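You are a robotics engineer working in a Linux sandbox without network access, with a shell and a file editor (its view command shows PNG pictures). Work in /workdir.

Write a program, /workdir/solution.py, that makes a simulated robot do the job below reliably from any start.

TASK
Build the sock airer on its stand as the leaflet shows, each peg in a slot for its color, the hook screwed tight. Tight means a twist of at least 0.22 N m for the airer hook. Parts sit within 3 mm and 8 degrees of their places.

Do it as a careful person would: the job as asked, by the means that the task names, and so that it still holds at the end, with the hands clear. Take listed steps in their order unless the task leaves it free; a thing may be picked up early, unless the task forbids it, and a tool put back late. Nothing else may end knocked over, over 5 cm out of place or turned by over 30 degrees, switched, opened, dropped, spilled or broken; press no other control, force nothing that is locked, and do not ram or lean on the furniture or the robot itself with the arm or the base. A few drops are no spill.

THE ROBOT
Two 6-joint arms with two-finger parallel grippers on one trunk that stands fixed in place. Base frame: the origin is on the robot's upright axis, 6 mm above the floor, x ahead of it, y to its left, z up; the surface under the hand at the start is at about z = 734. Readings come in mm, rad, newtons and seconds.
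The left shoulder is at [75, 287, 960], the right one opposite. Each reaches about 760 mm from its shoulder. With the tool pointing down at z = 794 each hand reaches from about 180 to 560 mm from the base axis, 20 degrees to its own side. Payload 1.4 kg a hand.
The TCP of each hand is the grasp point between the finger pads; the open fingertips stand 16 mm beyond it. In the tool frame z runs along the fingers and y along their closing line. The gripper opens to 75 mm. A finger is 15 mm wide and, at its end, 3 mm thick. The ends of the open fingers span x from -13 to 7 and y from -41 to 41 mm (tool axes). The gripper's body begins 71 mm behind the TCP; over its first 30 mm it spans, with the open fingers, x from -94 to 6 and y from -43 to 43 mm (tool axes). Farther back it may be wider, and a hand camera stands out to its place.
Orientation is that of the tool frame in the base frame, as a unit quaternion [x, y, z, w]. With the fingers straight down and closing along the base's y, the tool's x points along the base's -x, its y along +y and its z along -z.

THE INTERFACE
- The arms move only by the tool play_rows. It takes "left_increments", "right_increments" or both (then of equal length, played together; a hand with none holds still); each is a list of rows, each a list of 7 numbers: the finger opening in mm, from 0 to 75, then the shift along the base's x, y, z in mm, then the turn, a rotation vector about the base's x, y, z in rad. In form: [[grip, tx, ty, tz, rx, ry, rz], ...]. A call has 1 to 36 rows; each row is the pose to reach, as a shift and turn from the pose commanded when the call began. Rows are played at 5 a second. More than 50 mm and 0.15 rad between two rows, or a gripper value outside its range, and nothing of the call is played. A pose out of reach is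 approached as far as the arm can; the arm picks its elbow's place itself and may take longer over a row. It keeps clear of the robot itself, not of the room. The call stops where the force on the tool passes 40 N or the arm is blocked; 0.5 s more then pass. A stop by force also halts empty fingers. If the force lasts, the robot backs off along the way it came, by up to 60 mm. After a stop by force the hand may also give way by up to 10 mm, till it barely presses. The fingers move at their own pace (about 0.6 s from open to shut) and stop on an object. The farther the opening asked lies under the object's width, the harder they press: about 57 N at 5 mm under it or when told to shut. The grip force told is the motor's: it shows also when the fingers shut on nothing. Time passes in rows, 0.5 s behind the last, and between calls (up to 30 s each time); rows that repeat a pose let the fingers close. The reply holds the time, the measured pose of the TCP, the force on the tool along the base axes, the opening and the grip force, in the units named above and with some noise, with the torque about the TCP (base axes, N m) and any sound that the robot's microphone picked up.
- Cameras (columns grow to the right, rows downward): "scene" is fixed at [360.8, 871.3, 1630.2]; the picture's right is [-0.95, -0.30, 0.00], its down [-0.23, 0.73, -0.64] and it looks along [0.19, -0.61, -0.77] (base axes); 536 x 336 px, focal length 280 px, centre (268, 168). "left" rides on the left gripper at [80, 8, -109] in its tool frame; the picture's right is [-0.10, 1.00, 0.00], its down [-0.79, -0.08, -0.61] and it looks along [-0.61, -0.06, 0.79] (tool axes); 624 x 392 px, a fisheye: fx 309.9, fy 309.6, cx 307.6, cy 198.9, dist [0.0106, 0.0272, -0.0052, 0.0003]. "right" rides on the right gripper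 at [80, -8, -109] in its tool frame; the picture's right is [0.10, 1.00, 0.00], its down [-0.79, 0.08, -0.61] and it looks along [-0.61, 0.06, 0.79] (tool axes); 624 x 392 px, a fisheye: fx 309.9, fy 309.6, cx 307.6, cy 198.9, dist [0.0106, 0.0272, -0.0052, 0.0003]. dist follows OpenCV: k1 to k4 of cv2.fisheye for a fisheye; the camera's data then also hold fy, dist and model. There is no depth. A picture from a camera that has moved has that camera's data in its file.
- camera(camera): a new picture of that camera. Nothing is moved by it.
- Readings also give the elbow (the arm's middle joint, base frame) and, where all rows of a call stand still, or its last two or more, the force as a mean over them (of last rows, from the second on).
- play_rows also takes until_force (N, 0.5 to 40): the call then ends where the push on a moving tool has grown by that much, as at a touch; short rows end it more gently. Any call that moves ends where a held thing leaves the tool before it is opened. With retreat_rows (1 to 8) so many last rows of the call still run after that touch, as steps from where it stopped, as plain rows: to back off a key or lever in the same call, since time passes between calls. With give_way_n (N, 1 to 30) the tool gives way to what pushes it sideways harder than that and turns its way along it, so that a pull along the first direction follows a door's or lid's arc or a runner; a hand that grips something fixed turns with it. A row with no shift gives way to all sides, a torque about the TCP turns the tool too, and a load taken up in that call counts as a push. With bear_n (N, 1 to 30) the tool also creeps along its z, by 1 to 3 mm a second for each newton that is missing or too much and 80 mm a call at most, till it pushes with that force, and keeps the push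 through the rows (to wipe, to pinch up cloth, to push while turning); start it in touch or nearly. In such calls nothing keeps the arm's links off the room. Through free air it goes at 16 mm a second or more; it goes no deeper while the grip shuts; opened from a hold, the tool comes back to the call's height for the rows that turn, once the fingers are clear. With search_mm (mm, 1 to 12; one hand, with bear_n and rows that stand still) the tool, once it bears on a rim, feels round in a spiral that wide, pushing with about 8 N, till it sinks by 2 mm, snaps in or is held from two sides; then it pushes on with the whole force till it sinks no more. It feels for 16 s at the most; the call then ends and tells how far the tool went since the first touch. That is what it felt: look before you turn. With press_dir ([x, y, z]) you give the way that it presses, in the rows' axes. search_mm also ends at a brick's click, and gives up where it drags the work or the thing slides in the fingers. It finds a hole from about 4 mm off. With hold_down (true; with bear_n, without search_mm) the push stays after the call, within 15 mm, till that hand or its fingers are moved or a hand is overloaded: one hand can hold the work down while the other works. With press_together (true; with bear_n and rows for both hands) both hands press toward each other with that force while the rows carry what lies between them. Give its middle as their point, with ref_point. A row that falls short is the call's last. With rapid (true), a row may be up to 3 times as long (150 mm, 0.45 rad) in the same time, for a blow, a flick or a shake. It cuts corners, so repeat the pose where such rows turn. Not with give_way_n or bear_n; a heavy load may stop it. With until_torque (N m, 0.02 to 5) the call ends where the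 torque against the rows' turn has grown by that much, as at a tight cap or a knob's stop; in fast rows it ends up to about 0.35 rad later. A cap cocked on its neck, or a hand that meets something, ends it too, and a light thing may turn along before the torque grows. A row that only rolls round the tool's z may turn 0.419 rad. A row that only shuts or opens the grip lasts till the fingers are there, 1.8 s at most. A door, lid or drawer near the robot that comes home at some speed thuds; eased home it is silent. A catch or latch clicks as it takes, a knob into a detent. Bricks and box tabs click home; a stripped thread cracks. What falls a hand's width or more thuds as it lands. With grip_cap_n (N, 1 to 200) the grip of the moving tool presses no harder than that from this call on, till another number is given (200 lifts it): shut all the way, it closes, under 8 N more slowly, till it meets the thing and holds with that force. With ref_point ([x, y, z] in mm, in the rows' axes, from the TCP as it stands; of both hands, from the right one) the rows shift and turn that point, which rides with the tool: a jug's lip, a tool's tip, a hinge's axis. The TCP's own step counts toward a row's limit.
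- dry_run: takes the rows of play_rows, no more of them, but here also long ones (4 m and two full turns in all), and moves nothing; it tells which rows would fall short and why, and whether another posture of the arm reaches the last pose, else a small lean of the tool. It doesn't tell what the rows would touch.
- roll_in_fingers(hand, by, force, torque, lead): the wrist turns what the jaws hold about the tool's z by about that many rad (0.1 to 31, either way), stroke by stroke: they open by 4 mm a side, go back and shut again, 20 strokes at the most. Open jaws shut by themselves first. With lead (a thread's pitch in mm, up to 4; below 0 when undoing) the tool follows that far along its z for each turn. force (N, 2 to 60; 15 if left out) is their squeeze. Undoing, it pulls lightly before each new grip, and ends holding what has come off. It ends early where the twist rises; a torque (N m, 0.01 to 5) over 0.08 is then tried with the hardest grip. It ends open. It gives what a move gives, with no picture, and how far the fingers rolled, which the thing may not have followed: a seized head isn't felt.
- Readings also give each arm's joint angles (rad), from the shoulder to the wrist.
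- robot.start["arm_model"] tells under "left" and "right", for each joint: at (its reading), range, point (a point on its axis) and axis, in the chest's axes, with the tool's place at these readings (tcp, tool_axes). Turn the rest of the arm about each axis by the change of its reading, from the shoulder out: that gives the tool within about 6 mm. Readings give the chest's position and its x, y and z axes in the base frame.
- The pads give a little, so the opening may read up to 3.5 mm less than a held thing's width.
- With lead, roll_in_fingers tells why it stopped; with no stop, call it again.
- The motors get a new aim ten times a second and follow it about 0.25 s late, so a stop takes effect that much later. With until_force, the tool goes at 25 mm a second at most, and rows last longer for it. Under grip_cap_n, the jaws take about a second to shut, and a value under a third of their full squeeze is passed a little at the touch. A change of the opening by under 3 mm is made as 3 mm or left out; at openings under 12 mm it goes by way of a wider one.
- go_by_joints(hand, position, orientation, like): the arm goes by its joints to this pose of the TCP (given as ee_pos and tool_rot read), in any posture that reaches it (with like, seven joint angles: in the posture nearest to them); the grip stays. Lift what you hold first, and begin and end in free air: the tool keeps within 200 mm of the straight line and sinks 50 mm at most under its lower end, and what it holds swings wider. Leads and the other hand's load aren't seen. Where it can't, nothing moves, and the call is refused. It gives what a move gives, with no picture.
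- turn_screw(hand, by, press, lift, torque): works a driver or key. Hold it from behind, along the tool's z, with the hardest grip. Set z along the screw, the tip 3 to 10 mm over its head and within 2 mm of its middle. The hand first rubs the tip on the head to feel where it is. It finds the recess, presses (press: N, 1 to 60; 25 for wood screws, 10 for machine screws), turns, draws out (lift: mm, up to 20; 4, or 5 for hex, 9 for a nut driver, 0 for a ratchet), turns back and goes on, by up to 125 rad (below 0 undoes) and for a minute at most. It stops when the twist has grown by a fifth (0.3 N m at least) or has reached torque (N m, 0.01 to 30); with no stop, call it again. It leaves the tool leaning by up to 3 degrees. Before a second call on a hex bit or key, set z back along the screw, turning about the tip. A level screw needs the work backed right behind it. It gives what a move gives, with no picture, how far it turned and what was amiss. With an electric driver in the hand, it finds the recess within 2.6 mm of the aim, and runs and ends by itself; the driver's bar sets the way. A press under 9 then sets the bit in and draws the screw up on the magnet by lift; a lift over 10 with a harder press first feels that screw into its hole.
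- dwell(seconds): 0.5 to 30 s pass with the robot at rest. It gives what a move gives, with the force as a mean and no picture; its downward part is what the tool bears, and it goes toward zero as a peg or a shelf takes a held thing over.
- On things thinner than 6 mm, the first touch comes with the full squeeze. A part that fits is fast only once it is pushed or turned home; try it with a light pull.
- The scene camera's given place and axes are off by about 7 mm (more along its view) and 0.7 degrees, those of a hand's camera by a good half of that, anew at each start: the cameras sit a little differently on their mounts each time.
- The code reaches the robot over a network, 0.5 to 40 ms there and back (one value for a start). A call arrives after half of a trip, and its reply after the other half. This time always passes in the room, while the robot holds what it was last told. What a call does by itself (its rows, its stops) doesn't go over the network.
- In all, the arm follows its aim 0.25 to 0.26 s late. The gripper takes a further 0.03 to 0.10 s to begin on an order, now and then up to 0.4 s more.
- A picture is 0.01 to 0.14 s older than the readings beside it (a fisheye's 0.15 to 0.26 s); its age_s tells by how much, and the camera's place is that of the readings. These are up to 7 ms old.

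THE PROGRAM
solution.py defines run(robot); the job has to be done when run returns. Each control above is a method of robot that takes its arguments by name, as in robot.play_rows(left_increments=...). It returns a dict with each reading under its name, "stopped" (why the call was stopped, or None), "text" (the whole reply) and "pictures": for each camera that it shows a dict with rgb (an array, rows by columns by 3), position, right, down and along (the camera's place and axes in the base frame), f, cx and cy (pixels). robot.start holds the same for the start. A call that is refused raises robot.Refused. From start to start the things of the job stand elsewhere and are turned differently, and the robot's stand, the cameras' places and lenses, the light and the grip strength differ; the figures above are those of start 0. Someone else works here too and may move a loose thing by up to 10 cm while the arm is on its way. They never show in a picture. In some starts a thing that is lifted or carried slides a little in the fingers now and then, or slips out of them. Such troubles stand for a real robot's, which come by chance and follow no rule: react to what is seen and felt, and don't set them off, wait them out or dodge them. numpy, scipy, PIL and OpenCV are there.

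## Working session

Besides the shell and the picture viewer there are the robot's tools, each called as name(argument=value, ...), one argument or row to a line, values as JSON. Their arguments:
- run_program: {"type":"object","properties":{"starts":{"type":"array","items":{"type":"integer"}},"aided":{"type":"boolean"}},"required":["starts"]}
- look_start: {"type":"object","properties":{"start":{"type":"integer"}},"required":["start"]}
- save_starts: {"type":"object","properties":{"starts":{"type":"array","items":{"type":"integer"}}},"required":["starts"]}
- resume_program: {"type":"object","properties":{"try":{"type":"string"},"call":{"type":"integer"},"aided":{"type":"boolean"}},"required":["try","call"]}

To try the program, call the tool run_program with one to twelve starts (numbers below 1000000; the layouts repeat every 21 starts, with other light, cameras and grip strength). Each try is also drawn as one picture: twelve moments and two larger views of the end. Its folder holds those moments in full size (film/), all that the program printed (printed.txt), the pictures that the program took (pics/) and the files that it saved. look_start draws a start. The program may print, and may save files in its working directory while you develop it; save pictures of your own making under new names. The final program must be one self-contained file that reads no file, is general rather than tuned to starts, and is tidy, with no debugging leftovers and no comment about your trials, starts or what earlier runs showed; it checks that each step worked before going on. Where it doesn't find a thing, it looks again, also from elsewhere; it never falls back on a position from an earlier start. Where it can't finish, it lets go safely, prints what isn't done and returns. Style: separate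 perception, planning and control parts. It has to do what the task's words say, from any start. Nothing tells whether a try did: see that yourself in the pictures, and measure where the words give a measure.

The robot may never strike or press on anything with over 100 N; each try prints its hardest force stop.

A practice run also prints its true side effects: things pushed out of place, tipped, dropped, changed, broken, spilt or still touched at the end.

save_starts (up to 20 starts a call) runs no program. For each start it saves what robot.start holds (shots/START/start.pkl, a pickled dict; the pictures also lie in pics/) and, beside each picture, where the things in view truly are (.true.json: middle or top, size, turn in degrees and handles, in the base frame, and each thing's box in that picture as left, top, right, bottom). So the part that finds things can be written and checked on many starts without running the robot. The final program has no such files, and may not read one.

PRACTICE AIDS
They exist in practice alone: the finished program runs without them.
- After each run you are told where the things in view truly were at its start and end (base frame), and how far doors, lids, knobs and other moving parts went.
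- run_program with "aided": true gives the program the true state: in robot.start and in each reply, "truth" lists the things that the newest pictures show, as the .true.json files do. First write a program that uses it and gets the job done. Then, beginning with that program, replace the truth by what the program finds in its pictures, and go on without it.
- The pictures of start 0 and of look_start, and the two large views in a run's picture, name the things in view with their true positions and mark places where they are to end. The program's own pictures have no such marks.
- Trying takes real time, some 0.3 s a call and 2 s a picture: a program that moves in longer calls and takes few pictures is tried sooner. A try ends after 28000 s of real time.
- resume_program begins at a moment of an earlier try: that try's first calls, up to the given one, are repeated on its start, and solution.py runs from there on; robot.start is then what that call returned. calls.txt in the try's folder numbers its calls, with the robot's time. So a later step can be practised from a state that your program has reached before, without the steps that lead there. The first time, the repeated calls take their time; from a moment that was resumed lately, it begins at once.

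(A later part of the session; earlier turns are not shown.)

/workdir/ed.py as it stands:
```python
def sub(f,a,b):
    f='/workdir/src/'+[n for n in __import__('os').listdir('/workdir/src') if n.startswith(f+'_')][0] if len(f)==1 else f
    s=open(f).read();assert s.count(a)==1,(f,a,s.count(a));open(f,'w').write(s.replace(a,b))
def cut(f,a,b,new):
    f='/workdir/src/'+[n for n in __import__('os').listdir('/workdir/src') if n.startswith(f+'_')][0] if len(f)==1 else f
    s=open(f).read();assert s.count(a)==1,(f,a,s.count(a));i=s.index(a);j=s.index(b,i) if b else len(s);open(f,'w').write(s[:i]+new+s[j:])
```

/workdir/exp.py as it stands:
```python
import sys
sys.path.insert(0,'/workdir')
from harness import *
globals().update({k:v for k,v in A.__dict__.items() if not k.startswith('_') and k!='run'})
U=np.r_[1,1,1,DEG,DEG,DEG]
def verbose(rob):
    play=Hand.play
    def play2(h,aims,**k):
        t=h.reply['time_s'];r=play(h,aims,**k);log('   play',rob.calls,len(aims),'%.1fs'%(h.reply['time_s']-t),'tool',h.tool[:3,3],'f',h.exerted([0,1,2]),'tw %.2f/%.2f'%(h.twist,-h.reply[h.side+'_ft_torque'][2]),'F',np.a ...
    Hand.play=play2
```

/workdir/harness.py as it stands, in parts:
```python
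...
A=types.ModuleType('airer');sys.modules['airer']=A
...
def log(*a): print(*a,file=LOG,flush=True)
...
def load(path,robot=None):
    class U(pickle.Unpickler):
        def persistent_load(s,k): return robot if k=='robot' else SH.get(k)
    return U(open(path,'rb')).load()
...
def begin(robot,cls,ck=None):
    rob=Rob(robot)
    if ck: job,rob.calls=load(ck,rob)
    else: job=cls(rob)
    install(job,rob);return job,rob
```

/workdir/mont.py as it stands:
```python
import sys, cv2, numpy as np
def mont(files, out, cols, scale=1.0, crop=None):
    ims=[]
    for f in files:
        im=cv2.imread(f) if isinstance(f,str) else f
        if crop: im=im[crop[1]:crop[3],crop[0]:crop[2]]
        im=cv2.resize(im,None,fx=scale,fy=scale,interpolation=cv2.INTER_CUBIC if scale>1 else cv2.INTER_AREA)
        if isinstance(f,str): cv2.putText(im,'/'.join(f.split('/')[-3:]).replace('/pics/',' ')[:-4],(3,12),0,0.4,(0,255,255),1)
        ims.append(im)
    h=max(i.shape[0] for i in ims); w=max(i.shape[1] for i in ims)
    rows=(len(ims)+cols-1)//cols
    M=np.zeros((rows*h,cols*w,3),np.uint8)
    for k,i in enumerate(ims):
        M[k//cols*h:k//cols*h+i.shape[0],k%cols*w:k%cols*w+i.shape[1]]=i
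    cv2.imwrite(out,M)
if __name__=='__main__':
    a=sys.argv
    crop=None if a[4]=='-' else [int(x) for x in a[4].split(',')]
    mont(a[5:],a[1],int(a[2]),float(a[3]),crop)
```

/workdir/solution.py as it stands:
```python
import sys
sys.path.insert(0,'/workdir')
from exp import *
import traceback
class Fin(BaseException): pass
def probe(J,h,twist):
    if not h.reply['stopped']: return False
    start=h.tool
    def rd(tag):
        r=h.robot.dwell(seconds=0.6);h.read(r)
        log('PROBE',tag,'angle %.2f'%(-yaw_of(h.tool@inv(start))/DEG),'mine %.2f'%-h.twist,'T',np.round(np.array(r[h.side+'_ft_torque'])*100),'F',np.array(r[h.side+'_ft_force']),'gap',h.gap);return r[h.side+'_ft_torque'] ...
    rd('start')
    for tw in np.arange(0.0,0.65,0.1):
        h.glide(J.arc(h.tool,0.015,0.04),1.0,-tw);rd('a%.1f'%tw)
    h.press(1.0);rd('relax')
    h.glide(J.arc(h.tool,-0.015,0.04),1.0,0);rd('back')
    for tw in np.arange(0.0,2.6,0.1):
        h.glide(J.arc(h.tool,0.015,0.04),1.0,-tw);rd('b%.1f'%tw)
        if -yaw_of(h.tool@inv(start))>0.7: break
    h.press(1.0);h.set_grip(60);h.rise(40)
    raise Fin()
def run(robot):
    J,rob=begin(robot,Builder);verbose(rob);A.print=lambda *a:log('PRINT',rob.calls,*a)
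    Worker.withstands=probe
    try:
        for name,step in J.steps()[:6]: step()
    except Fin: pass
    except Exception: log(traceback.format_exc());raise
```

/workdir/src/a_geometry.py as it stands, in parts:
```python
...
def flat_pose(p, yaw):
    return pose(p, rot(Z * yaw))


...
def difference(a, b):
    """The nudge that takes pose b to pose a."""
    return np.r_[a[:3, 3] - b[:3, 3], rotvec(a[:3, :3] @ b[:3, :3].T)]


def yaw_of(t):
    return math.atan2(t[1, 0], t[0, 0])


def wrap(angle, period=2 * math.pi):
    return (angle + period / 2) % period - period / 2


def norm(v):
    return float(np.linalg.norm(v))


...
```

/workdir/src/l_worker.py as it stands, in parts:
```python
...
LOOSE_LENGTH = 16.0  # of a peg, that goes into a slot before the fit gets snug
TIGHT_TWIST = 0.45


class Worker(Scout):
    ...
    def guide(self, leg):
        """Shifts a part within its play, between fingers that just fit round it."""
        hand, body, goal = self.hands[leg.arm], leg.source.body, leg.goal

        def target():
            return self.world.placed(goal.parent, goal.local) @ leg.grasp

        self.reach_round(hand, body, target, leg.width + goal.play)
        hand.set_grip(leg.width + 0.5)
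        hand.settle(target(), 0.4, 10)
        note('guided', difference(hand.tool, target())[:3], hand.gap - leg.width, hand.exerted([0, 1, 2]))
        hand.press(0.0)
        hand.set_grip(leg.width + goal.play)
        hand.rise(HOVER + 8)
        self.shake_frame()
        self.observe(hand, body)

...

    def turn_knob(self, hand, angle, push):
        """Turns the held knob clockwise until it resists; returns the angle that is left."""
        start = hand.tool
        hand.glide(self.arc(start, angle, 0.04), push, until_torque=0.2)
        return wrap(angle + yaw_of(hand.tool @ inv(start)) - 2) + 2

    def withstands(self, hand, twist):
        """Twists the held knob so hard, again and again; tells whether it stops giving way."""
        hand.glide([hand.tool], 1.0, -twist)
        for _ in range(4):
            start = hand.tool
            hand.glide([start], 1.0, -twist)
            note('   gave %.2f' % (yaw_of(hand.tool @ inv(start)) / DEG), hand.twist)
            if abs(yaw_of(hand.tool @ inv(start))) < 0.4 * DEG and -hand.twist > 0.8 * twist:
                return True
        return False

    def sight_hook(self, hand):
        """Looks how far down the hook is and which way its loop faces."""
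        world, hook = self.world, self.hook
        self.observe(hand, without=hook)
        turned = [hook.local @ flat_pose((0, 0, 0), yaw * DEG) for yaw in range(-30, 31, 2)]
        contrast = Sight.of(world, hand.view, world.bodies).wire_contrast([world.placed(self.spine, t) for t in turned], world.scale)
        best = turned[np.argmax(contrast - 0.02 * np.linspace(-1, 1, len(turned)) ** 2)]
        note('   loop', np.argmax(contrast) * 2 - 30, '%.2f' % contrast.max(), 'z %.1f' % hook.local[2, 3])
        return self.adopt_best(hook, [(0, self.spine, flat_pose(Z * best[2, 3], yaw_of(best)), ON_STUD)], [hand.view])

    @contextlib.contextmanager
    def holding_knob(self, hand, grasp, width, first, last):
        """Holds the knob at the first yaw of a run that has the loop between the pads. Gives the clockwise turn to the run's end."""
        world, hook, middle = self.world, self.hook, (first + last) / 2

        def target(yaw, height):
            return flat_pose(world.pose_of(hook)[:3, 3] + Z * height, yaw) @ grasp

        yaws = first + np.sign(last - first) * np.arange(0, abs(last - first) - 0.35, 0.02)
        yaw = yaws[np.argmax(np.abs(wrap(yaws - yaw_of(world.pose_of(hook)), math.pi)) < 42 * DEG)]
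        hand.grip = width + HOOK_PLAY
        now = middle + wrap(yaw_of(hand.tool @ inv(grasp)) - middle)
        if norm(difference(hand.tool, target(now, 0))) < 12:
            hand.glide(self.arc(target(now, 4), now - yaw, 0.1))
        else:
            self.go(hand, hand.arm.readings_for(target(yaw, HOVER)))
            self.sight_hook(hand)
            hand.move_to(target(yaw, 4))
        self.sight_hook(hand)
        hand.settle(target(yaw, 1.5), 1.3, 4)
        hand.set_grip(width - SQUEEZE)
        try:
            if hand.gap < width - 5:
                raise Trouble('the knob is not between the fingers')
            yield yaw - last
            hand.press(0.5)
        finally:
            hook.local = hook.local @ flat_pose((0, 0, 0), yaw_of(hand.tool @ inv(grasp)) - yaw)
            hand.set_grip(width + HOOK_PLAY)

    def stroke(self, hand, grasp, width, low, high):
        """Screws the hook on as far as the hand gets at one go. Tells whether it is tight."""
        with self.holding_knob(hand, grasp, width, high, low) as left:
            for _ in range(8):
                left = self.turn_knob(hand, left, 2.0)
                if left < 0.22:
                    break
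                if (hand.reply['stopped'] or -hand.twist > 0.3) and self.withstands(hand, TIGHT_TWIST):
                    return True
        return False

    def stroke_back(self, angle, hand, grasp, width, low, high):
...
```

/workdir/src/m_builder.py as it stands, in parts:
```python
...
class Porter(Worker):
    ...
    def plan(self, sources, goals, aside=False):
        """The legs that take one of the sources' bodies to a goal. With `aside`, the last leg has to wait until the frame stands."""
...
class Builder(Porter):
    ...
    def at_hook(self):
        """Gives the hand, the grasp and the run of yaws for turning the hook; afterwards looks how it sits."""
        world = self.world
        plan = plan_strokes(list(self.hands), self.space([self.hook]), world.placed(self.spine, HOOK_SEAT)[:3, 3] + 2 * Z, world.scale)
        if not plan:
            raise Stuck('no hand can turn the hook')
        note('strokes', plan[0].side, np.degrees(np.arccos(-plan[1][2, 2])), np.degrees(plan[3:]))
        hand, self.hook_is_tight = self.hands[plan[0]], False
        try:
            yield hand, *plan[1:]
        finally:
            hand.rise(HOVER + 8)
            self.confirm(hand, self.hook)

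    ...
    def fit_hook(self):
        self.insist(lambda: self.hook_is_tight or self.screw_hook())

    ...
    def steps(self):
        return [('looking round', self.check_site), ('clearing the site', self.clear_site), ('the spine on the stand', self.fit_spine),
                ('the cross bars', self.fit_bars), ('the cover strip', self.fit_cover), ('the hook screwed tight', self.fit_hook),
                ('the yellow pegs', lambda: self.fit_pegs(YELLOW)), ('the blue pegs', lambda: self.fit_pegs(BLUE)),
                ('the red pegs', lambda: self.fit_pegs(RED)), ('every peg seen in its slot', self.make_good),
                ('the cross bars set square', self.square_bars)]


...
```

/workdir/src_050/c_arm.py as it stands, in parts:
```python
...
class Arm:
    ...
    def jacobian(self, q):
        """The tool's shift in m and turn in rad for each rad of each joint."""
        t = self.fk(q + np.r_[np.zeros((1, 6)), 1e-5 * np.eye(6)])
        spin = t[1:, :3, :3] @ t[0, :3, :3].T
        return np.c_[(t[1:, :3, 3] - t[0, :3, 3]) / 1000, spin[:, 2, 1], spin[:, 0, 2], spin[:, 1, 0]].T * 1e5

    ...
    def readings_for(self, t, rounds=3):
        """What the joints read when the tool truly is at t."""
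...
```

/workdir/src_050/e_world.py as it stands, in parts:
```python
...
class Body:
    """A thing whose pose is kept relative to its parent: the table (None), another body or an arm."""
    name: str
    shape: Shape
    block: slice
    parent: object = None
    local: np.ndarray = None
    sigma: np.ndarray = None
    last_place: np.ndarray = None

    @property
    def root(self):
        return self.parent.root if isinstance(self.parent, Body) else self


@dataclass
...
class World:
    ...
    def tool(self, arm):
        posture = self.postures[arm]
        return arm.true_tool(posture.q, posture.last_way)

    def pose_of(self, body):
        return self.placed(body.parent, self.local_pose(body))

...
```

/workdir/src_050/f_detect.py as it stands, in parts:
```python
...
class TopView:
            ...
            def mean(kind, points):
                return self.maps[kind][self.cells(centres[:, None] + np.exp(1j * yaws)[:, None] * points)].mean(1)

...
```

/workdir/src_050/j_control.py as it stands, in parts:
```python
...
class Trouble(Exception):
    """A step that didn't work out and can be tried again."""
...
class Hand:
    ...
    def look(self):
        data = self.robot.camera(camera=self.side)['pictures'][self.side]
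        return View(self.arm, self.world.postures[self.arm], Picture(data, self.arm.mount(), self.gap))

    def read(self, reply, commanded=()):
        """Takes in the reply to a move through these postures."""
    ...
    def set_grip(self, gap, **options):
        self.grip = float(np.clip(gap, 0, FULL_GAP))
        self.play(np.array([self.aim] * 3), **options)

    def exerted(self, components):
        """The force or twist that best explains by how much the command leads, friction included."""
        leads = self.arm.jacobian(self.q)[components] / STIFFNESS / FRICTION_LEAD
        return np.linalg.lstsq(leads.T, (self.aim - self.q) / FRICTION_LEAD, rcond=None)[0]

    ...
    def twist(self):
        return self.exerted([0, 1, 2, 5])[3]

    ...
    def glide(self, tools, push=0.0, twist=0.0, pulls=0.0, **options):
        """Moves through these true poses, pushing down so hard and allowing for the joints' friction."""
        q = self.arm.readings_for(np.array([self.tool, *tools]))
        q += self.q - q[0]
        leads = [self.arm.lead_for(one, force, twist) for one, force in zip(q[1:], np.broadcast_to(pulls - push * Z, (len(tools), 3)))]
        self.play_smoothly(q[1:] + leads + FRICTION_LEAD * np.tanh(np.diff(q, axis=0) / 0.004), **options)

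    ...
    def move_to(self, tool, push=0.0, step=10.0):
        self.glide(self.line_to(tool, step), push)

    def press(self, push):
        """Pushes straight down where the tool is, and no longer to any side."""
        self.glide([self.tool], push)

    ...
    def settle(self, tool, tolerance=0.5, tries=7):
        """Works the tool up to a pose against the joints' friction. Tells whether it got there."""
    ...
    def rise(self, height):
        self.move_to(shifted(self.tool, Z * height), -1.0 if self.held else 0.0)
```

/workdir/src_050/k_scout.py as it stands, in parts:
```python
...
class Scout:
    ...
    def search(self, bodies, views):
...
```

```bash
cd /workdir && python3 - <<'EOF'
import glob,re
for f in sorted(glob.glob('runs/04[5-9]*/log.txt')+glob.glob('runs/05*/log.txt')):
    L=open(f).read().split('\n');n=m=0
    for i,l in enumerate(L):
        if l.startswith('   loop') and 'truth' in L[i-1]: n+=1;m+='hook' in L[i-1]
    if n: print(int(f[:-8].split('start')[1])%21,'%d/%d'%(m,n),end='; ')
EOF
cat dbg.py | head -30; python3 - <<'EOF'
import sys;sys.path.insert(0,'/workdir')
from dbg import *
fs=sorted(glob.glob('runs/051_start27/dbg/*.pkl'))
W,arm,post,pic=load(fs[-1]);print([t for t in pic['truth'] if 'hook' in t['name']])
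c=cv2.resize(pic['rgb'][100:330,180:460,::-1],None,fx=3,fy=3,interpolation=cv2.INTER_CUBIC);cv2.imwrite('v/m.png',c)
EOF
```

```text
0 20/23; 10 12/12; 12 0/12; 15 0/15; 19 16/17; 2 0/12; 4 0/13; 6 0/14; 8 0/11; 14 0/24; 1 0/13; 13 26/27; 14 17/30; 16 0/22; 0 19/25; 13 14/27; 14 0/32; 13 22/27; 16 0/31; 16 0/23; 16 24/26; 19 0/17; 0 20/22; 13 22/24; 14 19/32; 6 15/15; 13 16/24; 19 0/19; from harness import *
globals().update({k:v for k,v in A.__dict__.items() if not k.startswith('_') and k!='run'})
from mont import mont
U=np.r_[1,1,1,DEG,DEG,DEG]
def snap(run,n):
    W,arm,post,pic=load((glob.glob(f'/workdir/runs/{run}/dbg/{n:04d}.pkl')+glob.glob(f'/workdir/runs/{run}*/dbg/{n:04d}.pkl'))[0])
    return W,View(arm,post,Picture(pic,arm.mount(),post.gap)),pic['rgb']
def resid(W,v,rgb,box,zoom=4,gain=6):
    im=cv2.resize(rgb[...,::-1],None,fx=zoom,fy=zoom,interpolation=cv2.INTER_CUBIC);c=W.camera(v);sol={b:W.solid(b) for b in W.bodies}
    for b in W.bodies:
        e=v.picture.find_edges(v.picture.predict_edges(c,sol[b],sol.values()),2.5)
        if not len(e.point): continue
        m=W.residuals(v,b,e)[0];p0=e.pixel-m[:,None]*e.normal
        for p,n,r in zip(p0,e.normal,m):
            P=lambda x:tuple((((x+0.5)*zoom-0.5)*8).astype(int))
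            cv2.line(im,P(p),P(p+n*r*gain),(0,0,255),1,cv2.LINE_AA,3);cv2.circle(im,P(p),10,(255,0,0),-1,cv2.LINE_AA,3)
    return im[box[1]*zoom:box[3]*zoom,box[0]*zoom:box[2]*zoom]
import json
def views_of(run,a=0,b=10**9):
    J,_=load(f'/workdir/runs/{run}/ck_end.pkl');W=J.world;out=[]
    for f in sorted(glob.glob(f'/workdir/runs/{run}/pics/*.json')):
        n,side=os.path.basename(f)[:-5].split('_')[:2]
        if side=='scene' or not a<=int(n)<=b: continue
        c=json.load(open(f));c['rgb']=cv2.imread(f[:-4]+'png')[...,::-1];arm=W.arms[side]
        t=pose(c['position'],Rotation.from_matrix(np.array([c['right'],c['down'],c['along']]).T).as_matrix())
        v=View(arm,Posture(arm.ik(t@inv(arm.camera_mount)),np.zeros(6),75),Picture(c,arm.mount(),75));v.rgb=c['rgb'];v.n=int(n);out.append(v)
    return J,W,out
def job_at(run,n):
    """the end checkpoint's job with the bodies put back as they were at a look"""
    J,_=load(f'/workdir/runs/{run}/ck_end.pkl');W,arm,post,pic=load(f'/workdir/runs/{run}/dbg/{n:04d}.pkl')
[{'name': 'airer hook', 'centre': [481.0, 175.0, 887.0], 'size': [36.0, 28.0, 70.0], 'yaw': -160.0, 'tilt': 3, 'foot_top_z': [851.0, 923.0]}]
```

View /workdir/v/m.png

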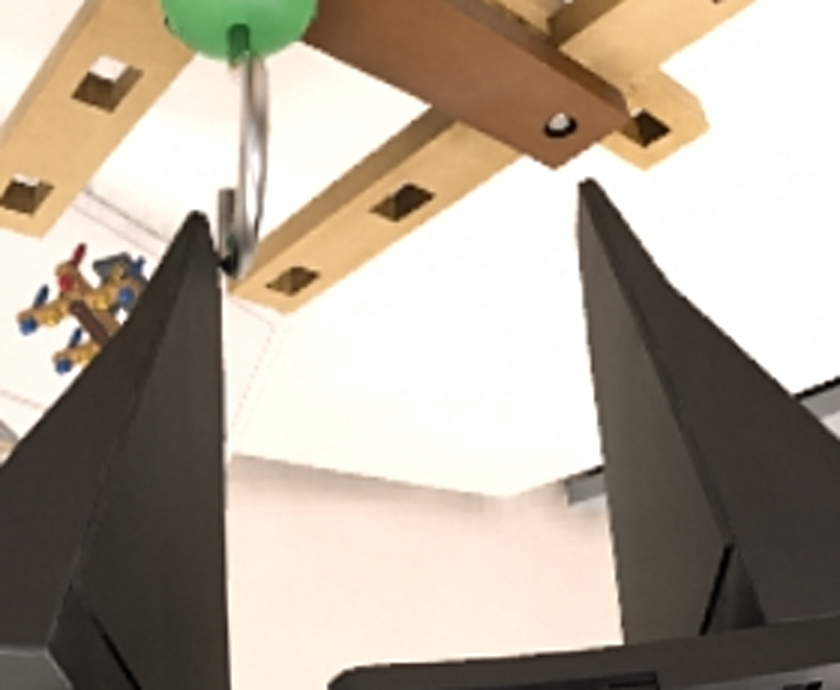

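```bash
cd /workdir && cat > sol_exp.py <<'EOF'
import sys
sys.path.insert(0,'/workdir')
from exp import *
import traceback
class Fin(BaseException): pass
N=[0]
def probe(J,h,twist):
    if not h.reply['stopped'] and not N[0]: return False
    start=h.tool
    def rd(tag):
        r=h.robot.dwell(seconds=0.6);h.read(r);J.look(h);T={t['name']:t for t in h.robot.truth}
        log('PROBE',tag,'%.1f'%(-yaw_of(h.tool@inv(start))/DEG),'%.2f'%-h.twist,'%.2f'%r[h.side+'_ft_torque'][2],h.gap,*[(T[n]['yaw'],T[n].get('tilt',0)) if n in T else '-' for n in ('airer hook','airer spine')],h.robot.calls)
    rd('start')
    for tw in np.arange(0.1,1.55,0.1):
        h.glide(J.arc(h.tool,0.015,0.04),1.0,-tw);rd('%.1f'%tw)
        if -yaw_of(h.tool@inv(start))>0.5: break
    N[0]+=1
    if N[0]<2: return 0
    h.press(1.0);h.set_grip(60);h.rise(40)
    raise Fin()
def stroke(J,h,grasp,width,low,high):
    with J.holding_knob(h,grasp,width,high,low) as left:
        if not N[0]:
            J.look(h);log('BEFORE',[t['yaw'] for t in h.robot.truth if 'hook' in t['name']],'%.1f'%(yaw_of(h.tool@inv(grasp))/DEG),h.gap)
            J.turn_knob(h,left,2.0)
            J.look(h);log('AFTER',[t['yaw'] for t in h.robot.truth if 'hook' in t['name']],'%.1f'%(yaw_of(h.tool@inv(grasp))/DEG),h.gap)
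        probe(J,h,0)
def run(robot):
    N[0]=0
    J,rob=begin(robot,Builder);verbose(rob);A.print=lambda *a:log('PRINT',rob.calls,*a)
    Worker.stroke=stroke
    try:
        for name,step in J.steps()[:6]: step()
    except Fin: pass
    except Exception: log(traceback.format_exc());raise
EOF
cp sol_exp.py solution.py
```

```text
(no output)
```

run_program(
  starts=[10,84,97],
  aided=true,
)

```text
start 10: the program ran to its end; ended at 957 s after 600 calls; force stops 0; side effects: none; picture: runs/052_start10/film.png
truly, at the start (base frame, mm): airer spine middle [458.0, 428.0, 761.0], turned 176.0 degrees; cross bar middle [506.0, 522.0, 744.0], turned -16.0 degrees; cross bar middle [418.0, 381.0, 744.0], turned 176.0 degrees; cross bar middle [459.0, 666.0, 744.0], turned -22.0 degrees; cover strip middle [625.0, -210.0, 743.0], turned 84.0 degrees; red hanging peg middle [452.0, -170.0, 779.0], turned -93.0 degrees; red hanging peg middle [361.0, -114.0, 779.0], turned -93.0 degrees; yellow hanging peg middle [317.0, -60.0, 779.0], turned -93.0 degrees; yellow hanging peg middle [311.0, -162.0, 779.0], turned -93.0 degrees; yellow hanging peg middle [355.0, -215.0, 779.0], turned -93.0 degrees; yellow hanging peg middle [411.0, -66.0, 779.0], turned -93.0 degrees; yellow hanging peg middle [405.0, -168.0, 779.0], turned -93.0 degrees; yellow hanging peg middle [449.0, -221.0, 779.0], turned -93.0 degrees; blue hanging peg middle [314.0, -111.0, 779.0], turned -93.0 degrees; blue hanging peg middle [308.0, -213.0, 779.0], turned -93.0 degrees; blue hanging peg middle [364.0, -63.0, 779.0], turned -93.0 degrees
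truly, at the end (base frame, mm): airer spine middle [482.0, 179.0, 831.0], turned 87.0 degrees; cross bar middle [476.0, 85.0, 828.0], turned -5.0 degrees; cross bar middle [482.0, 179.0, 828.0], turned -5.0 degrees; cross bar middle [488.0, 273.0, 828.0], turned -5.0 degrees; cover strip middle [482.0, 180.0, 838.0], turned 86.0 degrees; yellow hanging peg middle [355.0, -215.0, 779.0], turned -93.0 degrees; yellow hanging peg middle [449.0, -221.0, 779.0], turned -93.0 degrees; blue hanging peg middle [308.0, -213.0, 779.0], turned -93.0 degrees; blue hanging peg middle [402.0, -218.0, 779.0], turned -93.0 degrees; airer hook middle [482.0, 179.0, 878.0], turned 108.0 degrees; sock airer leaflet middle [825.0, 233.0, 863.0], turned -103.0 degrees

start 84: the program ran to its end; ended at 1172 s after 706 calls; force stops 0; side effects: none; picture: runs/052_start84/film.png
truly, at the start (base frame, mm): airer spine middle [574.0, 265.0, 758.0], turned -25.0 degrees; cross bar middle [584.0, 619.0, 740.0], turned -18.0 degrees; cross bar middle [648.0, 400.0, 740.0], turned 9.0 degrees; cross bar middle [592.0, 511.0, 740.0], turned 5.0 degrees; cover strip middle [648.0, 19.0, 739.0], turned -120.0 degrees; red hanging peg middle [446.0, -175.0, 777.0], turned -96.0 degrees; yellow hanging peg middle [402.0, -117.0, 777.0], turned -96.0 degrees; yellow hanging peg middle [391.0, -224.0, 777.0], turned -96.0 degrees; yellow hanging peg middle [435.0, -282.0, 777.0], turned -96.0 degrees; yellow hanging peg middle [490.0, -234.0, 777.0], turned -96.0 degrees; yellow hanging peg middle [534.0, -292.0, 777.0], turned -96.0 degrees; blue hanging peg middle [396.0, -170.0, 777.0], turned -96.0 degrees; blue hanging peg middle [385.0, -277.0, 777.0], turned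 -96.0 degrees; blue hanging peg middle [451.0, -122.0, 777.0], turned -96.0 degrees; blue hanging peg middle [440.0, -229.0, 777.0], turned -96.0 degrees; blue hanging peg middle [495.0, -181.0, 777.0], turned -96.0 degrees
truly, at the end (base frame, mm): airer spine middle [581.0, 110.0, 832.0], turned 84.0 degrees; cross bar middle [570.0, 11.0, 829.0], turned -7.0 degrees; cross bar middle [591.0, 209.0, 829.0], turned -6.0 degrees; cross bar middle [581.0, 110.0, 829.0], turned -6.0 degrees; cover strip middle [581.0, 111.0, 840.0], turned -96.0 degrees; red hanging peg middle [539.0, -239.0, 777.0], turned -96.0 degrees; red hanging peg middle [446.0, -175.0, 777.0], turned -96.0 degrees; yellow hanging peg middle [402.0, -117.0, 777.0], turned -96.0 degrees; yellow hanging peg middle [391.0, -224.0, 777.0], turned -96.0 degrees; yellow hanging peg middle [435.0, -282.0, 777.0], turned -96.0 degrees; yellow hanging peg middle [501.0, -127.0, 777.0], turned -96.0 degrees; yellow hanging peg middle [490.0, -234.0, 777.0], turned -96.0 degrees; yellow hanging peg middle [534.0, -292.0, 777.0], turned -96.0 degrees; blue hanging peg middle [396.0, -170.0, 777.0], turned -96.0 degrees; blue hanging peg middle [385.0, -277.0, 777.0], turned -96.0 degrees; blue hanging peg middle [451.0, -122.0, 777.0], turned -96.0 degrees

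start 97: the program ran to its end; ended at 1191 s after 745 calls; force stops 0; side effects: none; picture: runs/052_start97/film.png
truly, at the start (base frame, mm): airer spine middle [567.0, 216.0, 753.0], turned 14.0 degrees; cross bar middle [539.0, 317.0, 736.0], turned -8.0 degrees; cross bar middle [568.0, 385.0, 736.0], turned -2.0 degrees; cross bar middle [514.0, 457.0, 736.0], turned -170.0 degrees; cover strip middle [429.0, 39.0, 735.0], turned 65.0 degrees; red hanging peg middle [547.0, -322.0, 771.0], turned -92.0 degrees; red hanging peg middle [454.0, -267.0, 771.0], turned -92.0 degrees; yellow hanging peg middle [409.0, -214.0, 771.0], turned -92.0 degrees; yellow hanging peg middle [404.0, -316.0, 771.0], turned -92.0 degrees; yellow hanging peg middle [450.0, -369.0, 771.0], turned -92.0 degrees; yellow hanging peg middle [503.0, -218.0, 771.0], turned -92.0 degrees; yellow hanging peg middle [499.0, -320.0, 771.0], turned -92.0 degrees; yellow hanging peg middle [544.0, -373.0, 771.0], turned -92.0 degrees; blue hanging peg middle [407.0, -265.0, 771.0], turned -92.0 degrees; blue hanging peg middle [402.0, -367.0, 771.0], turned -92.0 degrees; blue hanging peg middle [456.0, -216.0, 771.0], turned -92.0 degrees
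truly, at the end (base frame, mm): airer spine middle [570.0, 28.0, 824.0], turned 87.0 degrees; cross bar middle [569.0, 28.0, 821.0], turned -3.0 degrees; cross bar middle [565.0, -67.0, 821.0], turned -3.0 degrees; cross bar middle [574.0, 122.0, 821.0], turned 177.0 degrees; cover strip middle [569.0, 28.0, 831.0], turned 87.0 degrees; red hanging peg middle [547.0, -322.0, 771.0], turned -92.0 degrees; red hanging peg middle [454.0, -267.0, 771.0], turned -92.0 degrees; yellow hanging peg middle [409.0, -214.0, 771.0], turned -92.0 degrees; yellow hanging peg middle [404.0, -316.0, 771.0], turned -92.0 degrees; yellow hanging peg middle [450.0, -369.0, 771.0], turned -92.0 degrees; yellow hanging peg middle [503.0, -218.0, 771.0], turned -92.0 degrees; yellow hanging peg middle [499.0, -320.0, 771.0], turned -92.0 degrees; yellow hanging peg middle [544.0, -373.0, 771.0], turned -92.0 degrees; blue hanging peg middle [407.0, -265.0, 771.0], turned -92.0 degrees; blue hanging peg middle [402.0, -367.0, 771.0], turned -92.0 degrees; blue hanging peg middle [456.0, -216.0, 771.0], turned -92.0 degrees
```

```bash
cd /workdir; for s in 10 84 97; do echo == $s $(grep -m1 ^strokes runs/052_start$s/log.txt); grep -E "^BEFORE|^AFTER" runs/052_start$s/log.txt | tail -6 | tr '\n' ';'; echo; grep -E "^PROBE|crack|sound|click" runs/052_start$s/log.txt | sed 's/PROBE //; s/\.0,/,/g' | cut -c1-120; done
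```

```text
== 10 strokes left 12.00000000026956 [249.3 440.7]
BEFORE [-148.0] 74.1 27.1;AFTER [28.0] -110.0 27.1;BEFORE [28.0] 68.7 27.1;AFTER [-150.0] -110.2 27.1;BEFORE [-150.0] 68.2 26.9;AFTER [131.0] -11.1 26.9;
start 0.0 -0.00 0.04 26.9 (131, 0) (86, 0) 510
0.1 0.7 0.19 0.10 26.9 (131, 0) (86, 0) 513
0.2 1.9 0.19 0.16 26.9 (130, 0) (86, 0) 516
0.3 3.3 0.25 0.17 26.9 (128, 0) (86, 0) 519
0.4 5.4 0.25 0.17 26.9 (126, 0) (86, 0) 522
0.5 7.6 0.31 0.24 26.9 - (86, 0) 525
0.6 10.2 0.35 0.23 26.7 - (86, 0) 528
0.7 13.8 0.28 0.19 26.5 - (86, 0) 531
0.8 18.4 0.22 0.16 25.8 - (86, 0) 534
0.9 22.7 0.38 0.21 25.4 - (86, 0) 537
1.0 27.1 0.44 0.31 25.4 - (86, 0) 540
1.1 32.0 0.46 0.38 25.4 - (86, 0) 543
start -0.0 -0.00 0.02 26.9 (116, 0) (87, 0) 552
0.1 0.3 0.21 0.08 26.9 (116, 0) (86, 0) 555
0.2 0.6 0.37 0.18 26.9 (116, 0) (86, 0) 558
0.3 0.9 0.46 0.35 26.9 (116, 0) (86, 0) 561
0.4 1.5 0.56 0.39 26.9 (116, 0) (86, 0) 564
0.5 2.1 0.61 0.39 26.9 (115, 0) (86, 0) 567
0.6 3.5 0.59 0.47 26.9 (114, 1) (86, 1) 570
0.7 5.3 0.60 0.46 26.9 (112, 0) (86, 0) 573
0.8 7.4 0.68 0.48 26.9 (111, 0) (86, 0) 576
0.9 9.7 0.72 0.51 26.9 (109, 0) (86, 0) 579
1.0 12.7 0.69 0.54 27.1 (108, 0) (86, 0) 582
1.1 16.0 0.73 0.54 27.1 (107, 0) (86, 0) 585
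1.2 20.4 0.61 0.42 27.1 (107, 0) (86, 0) 588
1.3 25.4 0.56 0.41 27.1 (107, 0) (86, 0) 591
1.4 31.1 0.46 0.32 26.7 (107, 2) (86, 2) 594
== 84 strokes left 44.00000000005934 [270. 408.]
BEFORE [50.0] 48.0 28.8;AFTER [-87.0] -88.8 28.8;BEFORE [-87.0] 48.1 28.5;AFTER [136.0] -89.4 28.5;BEFORE [136.0] -5.6 28.5;AFTER [] -36.1 28.5;
start 0.0 -0.00 -0.03 28.5 - (84, 0) 579
0.1 0.9 0.18 0.05 28.5 - (84, 0) 582
0.2 1.7 0.28 0.08 28.5 - (84, 0) 585
0.3 2.5 0.40 0.14 28.5 - (84, 0) 588
0.4 3.6 0.40 0.15 28.2 - (84, 0) 591
0.5 4.9 0.47 0.17 28.2 - (84, 0) 594
0.6 7.2 0.34 0.12 28.2 - (84, 0) 597
0.7 9.9 0.34 0.04 27.9 - (84, 0) 600
0.8 13.3 0.25 0.06 27.3 - (84, 0) 603
0.9 16.3 0.44 0.10 27.0 - (84, 0) 606
1.0 19.2 0.56 0.18 27.0 - (84, 0) 609
1.1 22.4 0.56 0.25 27.0 - (84, 0) 612
1.2 25.3 0.74 0.28 27.0 - (84, 0) 615
1.3 28.4 0.76 0.23 27.0 - (84, 0) 618
1.4 31.3 0.88 0.34 27.0 - (84, 0) 621
start 0.4 0.21 0.03 28.2 (92, 1) (84, 1) 629
0.1 1.4 0.32 -0.07 27.9 (92, 0) (84, 0) 632
0.2 2.3 0.45 0.14 27.9 (92, 2) (84, 2) 635
0.3 3.7 0.42 -0.02 27.6 (92, 3) (84, 3) 638
0.4 5.8 0.30 0.02 27.0 (93, 3) (84, 3) 641
start 0.0 0.01 -0.01 28.5 (93, 0) (84, 0) 655
0.1 0.9 0.11 0.07 28.5 (92, 0) (84, 0) 658
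0.2 1.4 0.34 0.16 28.5 (92, 0) (84, 0) 661
0.3 2.2 0.41 0.16 28.5 (92, 0) (84, 0) 664
0.4 3.1 0.47 0.18 28.5 (92, 0) (84, 0) 667
0.5 4.2 0.49 0.20 28.5 (92, 0) (84, 0) 670
0.6 5.7 0.43 0.16 28.5 (92, 0) (84, 0) 673
0.7 7.6 0.45 0.10 28.5 (91, 0) (84, 0) 676
0.8 9.7 0.45 0.11 28.2 (91, 0) (84, 0) 679
0.9 12.3 0.42 0.11 28.2 (92, 0) (84, 0) 682
1.0 15.8 0.21 -0.04 27.6 (92, 2) (84, 2) 685
1.1 19.5 0.36 0.13 27.3 (92, 3) (84, 3) 688
1.2 21.9 0.78 0.27 27.3 (92, 3) (84, 3) 691
1.3 24.0 1.00 0.36 27.3 (91, 3) (84, 3) 694
1.4 26.3 1.04 0.43 27.3 (89, 3) (84, 3) 697
1.5 28.7 1.11 0.48 27.6 (87, 3) (84, 3) 700
== 97 strokes left 40.0000000000683 [276. 390.]
BEFORE [123.0] -8.8 27.0;AFTER [48.0] -83.9 27.0;BEFORE [49.0] 30.6 26.3;AFTER [-64.0] -82.8 26.3;BEFORE [-64.0] -15.9 27.4;AFTER [] -47.7 27.4;
start 0.1 -0.02 0.02 27.4 - (88, 0) 644
0.1 1.0 0.19 0.11 27.4 - (87, 1) 647
0.2 1.8 0.26 0.13 27.4 - (87, 1) 650
0.3 3.3 0.27 0.09 27.4 - (87, 1) 653
0.4 5.0 0.24 0.08 27.4 - (87, 1) 656
0.5 7.2 0.25 0.14 27.4 - (87, 1) 659
0.6 9.6 0.34 0.12 27.4 - (87, 2) 662
0.7 11.8 0.44 0.13 27.4 - (87, 2) 665
0.8 14.2 0.50 0.16 27.4 - (88, 2) 668
0.9 16.7 0.55 0.16 27.4 - (88, 3) 671
1.0 19.4 0.58 0.22 27.4 - (88, 3) 674
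1.1 22.3 0.58 0.21 27.4 - (88, 3) 677
1.2 25.8 0.51 0.22 27.4 (-117, 3) (88, 3) 680
1.3 29.7 0.33 0.11 27.4 (-117, 4) (88, 4) 683
start -0.0 -0.13 0.03 26.6 (-117, 0) (88, 0) 694
0.1 0.6 0.11 0.16 26.6 (-118, 0) (87, 0) 697
0.2 1.2 0.31 0.28 26.6 (-118, 0) (87, 0) 700
0.3 1.9 0.37 0.25 26.6 (-119, 0) (87, 0) 703
0.4 3.0 0.34 0.34 26.6 (-120, 1) (87, 1) 706
0.5 4.1 0.50 0.29 26.6 (-121, 1) (87, 1) 709
0.6 5.4 0.53 0.29 26.6 (-122, 0) (87, 0) 712
0.7 6.5 0.68 0.37 26.6 (-123, 0) (87, 0) 715
0.8 7.9 0.72 0.34 26.6 (-124, 0) (87, 0) 718
0.9 9.7 0.71 0.36 26.6 (-126, 0) (87, 0) 721
1.0 11.3 0.85 0.49 26.6 (-127, 0) (87, 0) 724
1.1 13.1 0.91 0.47 26.6 (-128, 0) (87, 0) 727
1.2 15.0 0.98 0.54 26.6 (-128, 0) (87, 0) 730
1.3 17.6 0.92 0.48 27.0 (-129, 0) (87, 0) 733
1.4 20.6 0.93 0.51 27.4 (-129, 1) (87, 0) 736
1.5 24.4 0.83 0.44 27.4 (-129, 1) (87, 1) 739
```

```bash
cd /workdir && python3 - <<'EOF'
import glob,re,numpy as np
for f in sorted(glob.glob('runs/05[12]*/log.txt')):
    L=[l for l in open(f) if l.startswith(('PROBE','   play'))];d=[]
    for a,b in zip(L,L[1:]):
        if b.startswith('PROBE') and a.startswith('   play'):
            t=float(re.search(r'T \[(.*?)\]',b).group(1).split()[2])/100 if '051' in f else float(b.split()[4])
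            d.append(-float(re.search(r'tw \S+/(\S+)',a).group(1))-t)
    print(f[5:-8],len(d),'%.3f %.3f'%(np.mean(d),np.std(d)))
EOF
grep -n "twist" src/*.py | grep -v "^src/c_"; grep -m2 -i "dwell" -A3 runs/052_start10/calls.txt | cut -c1-300; grep -h "dwell" runs/052_start10/log.txt | head -2 | cut -c1-400
```

```text
051_start27 24 0.025 0.056
051_start76 28 0.049 0.060
051_start82 27 0.047 0.064
052_start10 27 0.048 0.076
052_start84 36 0.067 0.079
052_start97 30 0.099 0.072
src/e_world.py:126:    # ----- how things move with the state: rows are a twist about the world's origin, and growth
src/e_world.py:129:    def twist_at(point):
src/e_world.py:141:        motion[:6, self.blocks[arm]] = self.twist_at(here[:3, 3]) @ np.c_[
src/e_world.py:158:        motion[:6, body.block] = self.twist_at(t[:3, 3]) @ np.kron(np.eye(2), t[:3, :3])
src/e_world.py:187:        motion = self.twist_at(-arm.fk(q)[:3, 3]) @ self.arm_motion(arm, Posture(q, 0, 0), False)[:6]
src/j_control.py:113:        """The force or twist that best explains by how much the command leads, friction included."""
src/j_control.py:122:    def twist(self):
src/j_control.py:130:    def glide(self, tools, push=0.0, twist=0.0, pulls=0.0, **options):
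src/j_control.py:134:        leads = [self.arm.lead_for(one, force, twist) for one, force in zip(q[1:], np.broadcast_to(pulls - push * Z, (len(tools), 3)))]
src/l_worker.py:280:    def withstands(self, hand, twist):
src/l_worker.py:282:        hand.glide([hand.tool], 1.0, -twist)
src/l_worker.py:285:            hand.glide([start], 1.0, -twist)
src/l_worker.py:286:            note('   gave %.2f' % (yaw_of(hand.tool @ inv(start)) / DEG), hand.twist)
src/l_worker.py:287:            if abs(yaw_of(hand.tool @ inv(start))) < 0.4 * DEG and -hand.twist > 0.8 * twist:
src/l_worker.py:338:                if (hand.reply['stopped'] or -hand.twist > 0.3) and self.withstands(hand, TIGHT_TWIST):
509 893.2 s dwell
510 893.2 s camera
511 893.9 s play_rows
512 895.0 s dwell
513 895.0 s camera
514 895.8 s play_rows
515 896.9 s dwell
```

```bash
cd /workdir && cat > e1.py <<'EOF'
from ed import *
sub('j', """    def twist(self):
        return self.exerted([0, 1, 2, 5])[3]
""", '''    def twist(self):
        """How hard a clockwise turn about the upright is resisted."""
        return self.reply[self.side + '_ft_torque'][2]
''')
cut('j', "    def exerted(self, components):", "        return np.linalg.lstsq", '''    @property
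    def exerted(self):
        """The force that best explains by how much the command leads, friction included."""
        leads = self.arm.jacobian(self.q)[:3] / STIFFNESS / FRICTION_LEAD
''')
import glob
for f in glob.glob('src/*.py')+['exp.py']:
    s=open(f).read();open(f,'w').write(s.replace('exerted([0, 1, 2])','exerted').replace('exerted([0,1,2])','exerted'))
sub('l', "TIGHT_TWIST = 0.45\n", "TIGHT_TWIST = 0.39  # N m; well over what is asked, as the reading is rough\n")
cut('l', "    def turn_knob(self, hand, angle, push):", "    def sight_hook", '''    def turn_knob(self, hand, angle, push):
        """Turns the held knob clockwise until it resists, by this angle at most."""
        hand.glide(self.arc(hand.tool, angle, 0.04), push, until_torque=0.2)

    def tighten(self, hand, angle):
        """Turns the held knob on bit by bit, by this angle at most. Tells whether the twist has got high enough."""
        twists = np.zeros(3)
        for tool in self.arc(hand.tool, angle, 0.03):
            hand.glide([tool], 2.0, -twists.mean())
            twists = np.r_[twists[1:], hand.twist]
            note('   twist %.2f' % hand.twist, hand.gap, difference(hand.tool, tool) / np.r_[1, 1, 1, DEG, DEG, DEG])
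            if twists.mean() > TIGHT_TWIST:
                return True
        return False

''')
cut('l', "    def holding_knob(self, hand, grasp, width, first, last):", None, '''    def holding_knob(self, hand, grasp, width, first, last):
        """Holds the knob at the first yaw of a run that has the loop between the pads. Gives a function for the clockwise turn to the run's end."""
        world, hook, middle = self.world, self.hook, (first + last) / 2

        def target(yaw, height):
            return flat_pose(world.pose_of(hook)[:3, 3] + Z * height, yaw) @ grasp

        def now():
            return middle + wrap(yaw_of(hand.tool @ inv(grasp)) - middle)

        yaws = first + np.sign(last - first) * np.arange(0, abs(last - first) - 0.35, 0.02)
        start = yaws[np.argmax(np.abs(wrap(yaws - yaw_of(world.pose_of(hook)), math.pi)) < 42 * DEG)]
        hand.grip = width + HOOK_PLAY
        if norm(difference(hand.tool, target(now(), 0))) < 12:
            hand.glide(self.arc(target(now(), 4), now() - start, 0.1))
        else:
            self.go(hand, hand.arm.readings_for(target(start, HOVER)))
            self.sight_hook(hand)
            hand.move_to(target(start, 4))
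        self.sight_hook(hand)
        hand.settle(target(start, 1.5), 1.3, 4)
        hand.set_grip(width - SQUEEZE)
        try:
            if hand.gap < width - 5:
                raise Trouble('the knob is not between the fingers')
            yield lambda: now() - last
            hand.press(0.5)
        finally:
            hook.local = hook.local @ flat_pose((0, 0, 0), now() - start)
            hand.set_grip(width + HOOK_PLAY)

    def stroke(self, hand, grasp, width, low, high):
        """Screws the hook on as far as the hand gets at one go. Tells whether it is tight."""
        with self.holding_knob(hand, grasp, width, high, low) as left:
            self.turn_knob(hand, left(), 2.0)
            return left() > 0.22 and self.tighten(hand, min(left(), 0.9))

    def stroke_back(self, angle, hand, grasp, width, low, high):
        with self.holding_knob(hand, grasp, width, low, high) as left:
            hand.glide(self.arc(hand.tool, max(-angle, left()), 0.04), 2.0)
''')
sub('m', "            yield hand, *plan[1:]\n", "            yield hand, *plan[1:]\n            self.sight_hook(hand)\n")
EOF
python3 e1.py && cat > sol_exp.py <<'EOF'
import sys
sys.path.insert(0,'/workdir')
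from exp import *
import traceback
def tr(J,h,tag):
    J.look(h);T={t['name']:t for t in h.robot.truth}
    log('PROBE',tag,'model %.0f'%(yaw_of(J.world.pose_of(J.hook))/DEG),*[(T[n]['yaw'],T[n].get('tilt',0)) if n in T else '-' for n in ('airer hook','airer spine')],h.robot.calls)
def run(robot):
    J,rob=begin(robot,Builder);verbose(rob);A.print=lambda *a:log('PRINT',rob.calls,*a)
    ti,sh=Worker.tighten,Worker.sight_hook
    def tighten(J,h,a):
        tr(J,h,'before');r=ti(J,h,a);tr(J,h,'after %s'%r);return r
    Worker.tighten=tighten
    try:
        for name,step in J.steps()[:6]: step()
        h=J.hands[J.world.arms['left']];tr(J,h,'END')
        for a in (50,75,100):
            with J.at_hook() as plan: J.stroke_back(a*DEG,*plan)
            tr(J,h,'BACK %d'%a)
            J.fit_hook();tr(J,h,'END')
    except Exception: log(traceback.format_exc());raise
    finally: Worker.tighten=ti
EOF
cp sol_exp.py solution.py; python3 -c "import exp"
```

```text
(no output)
```

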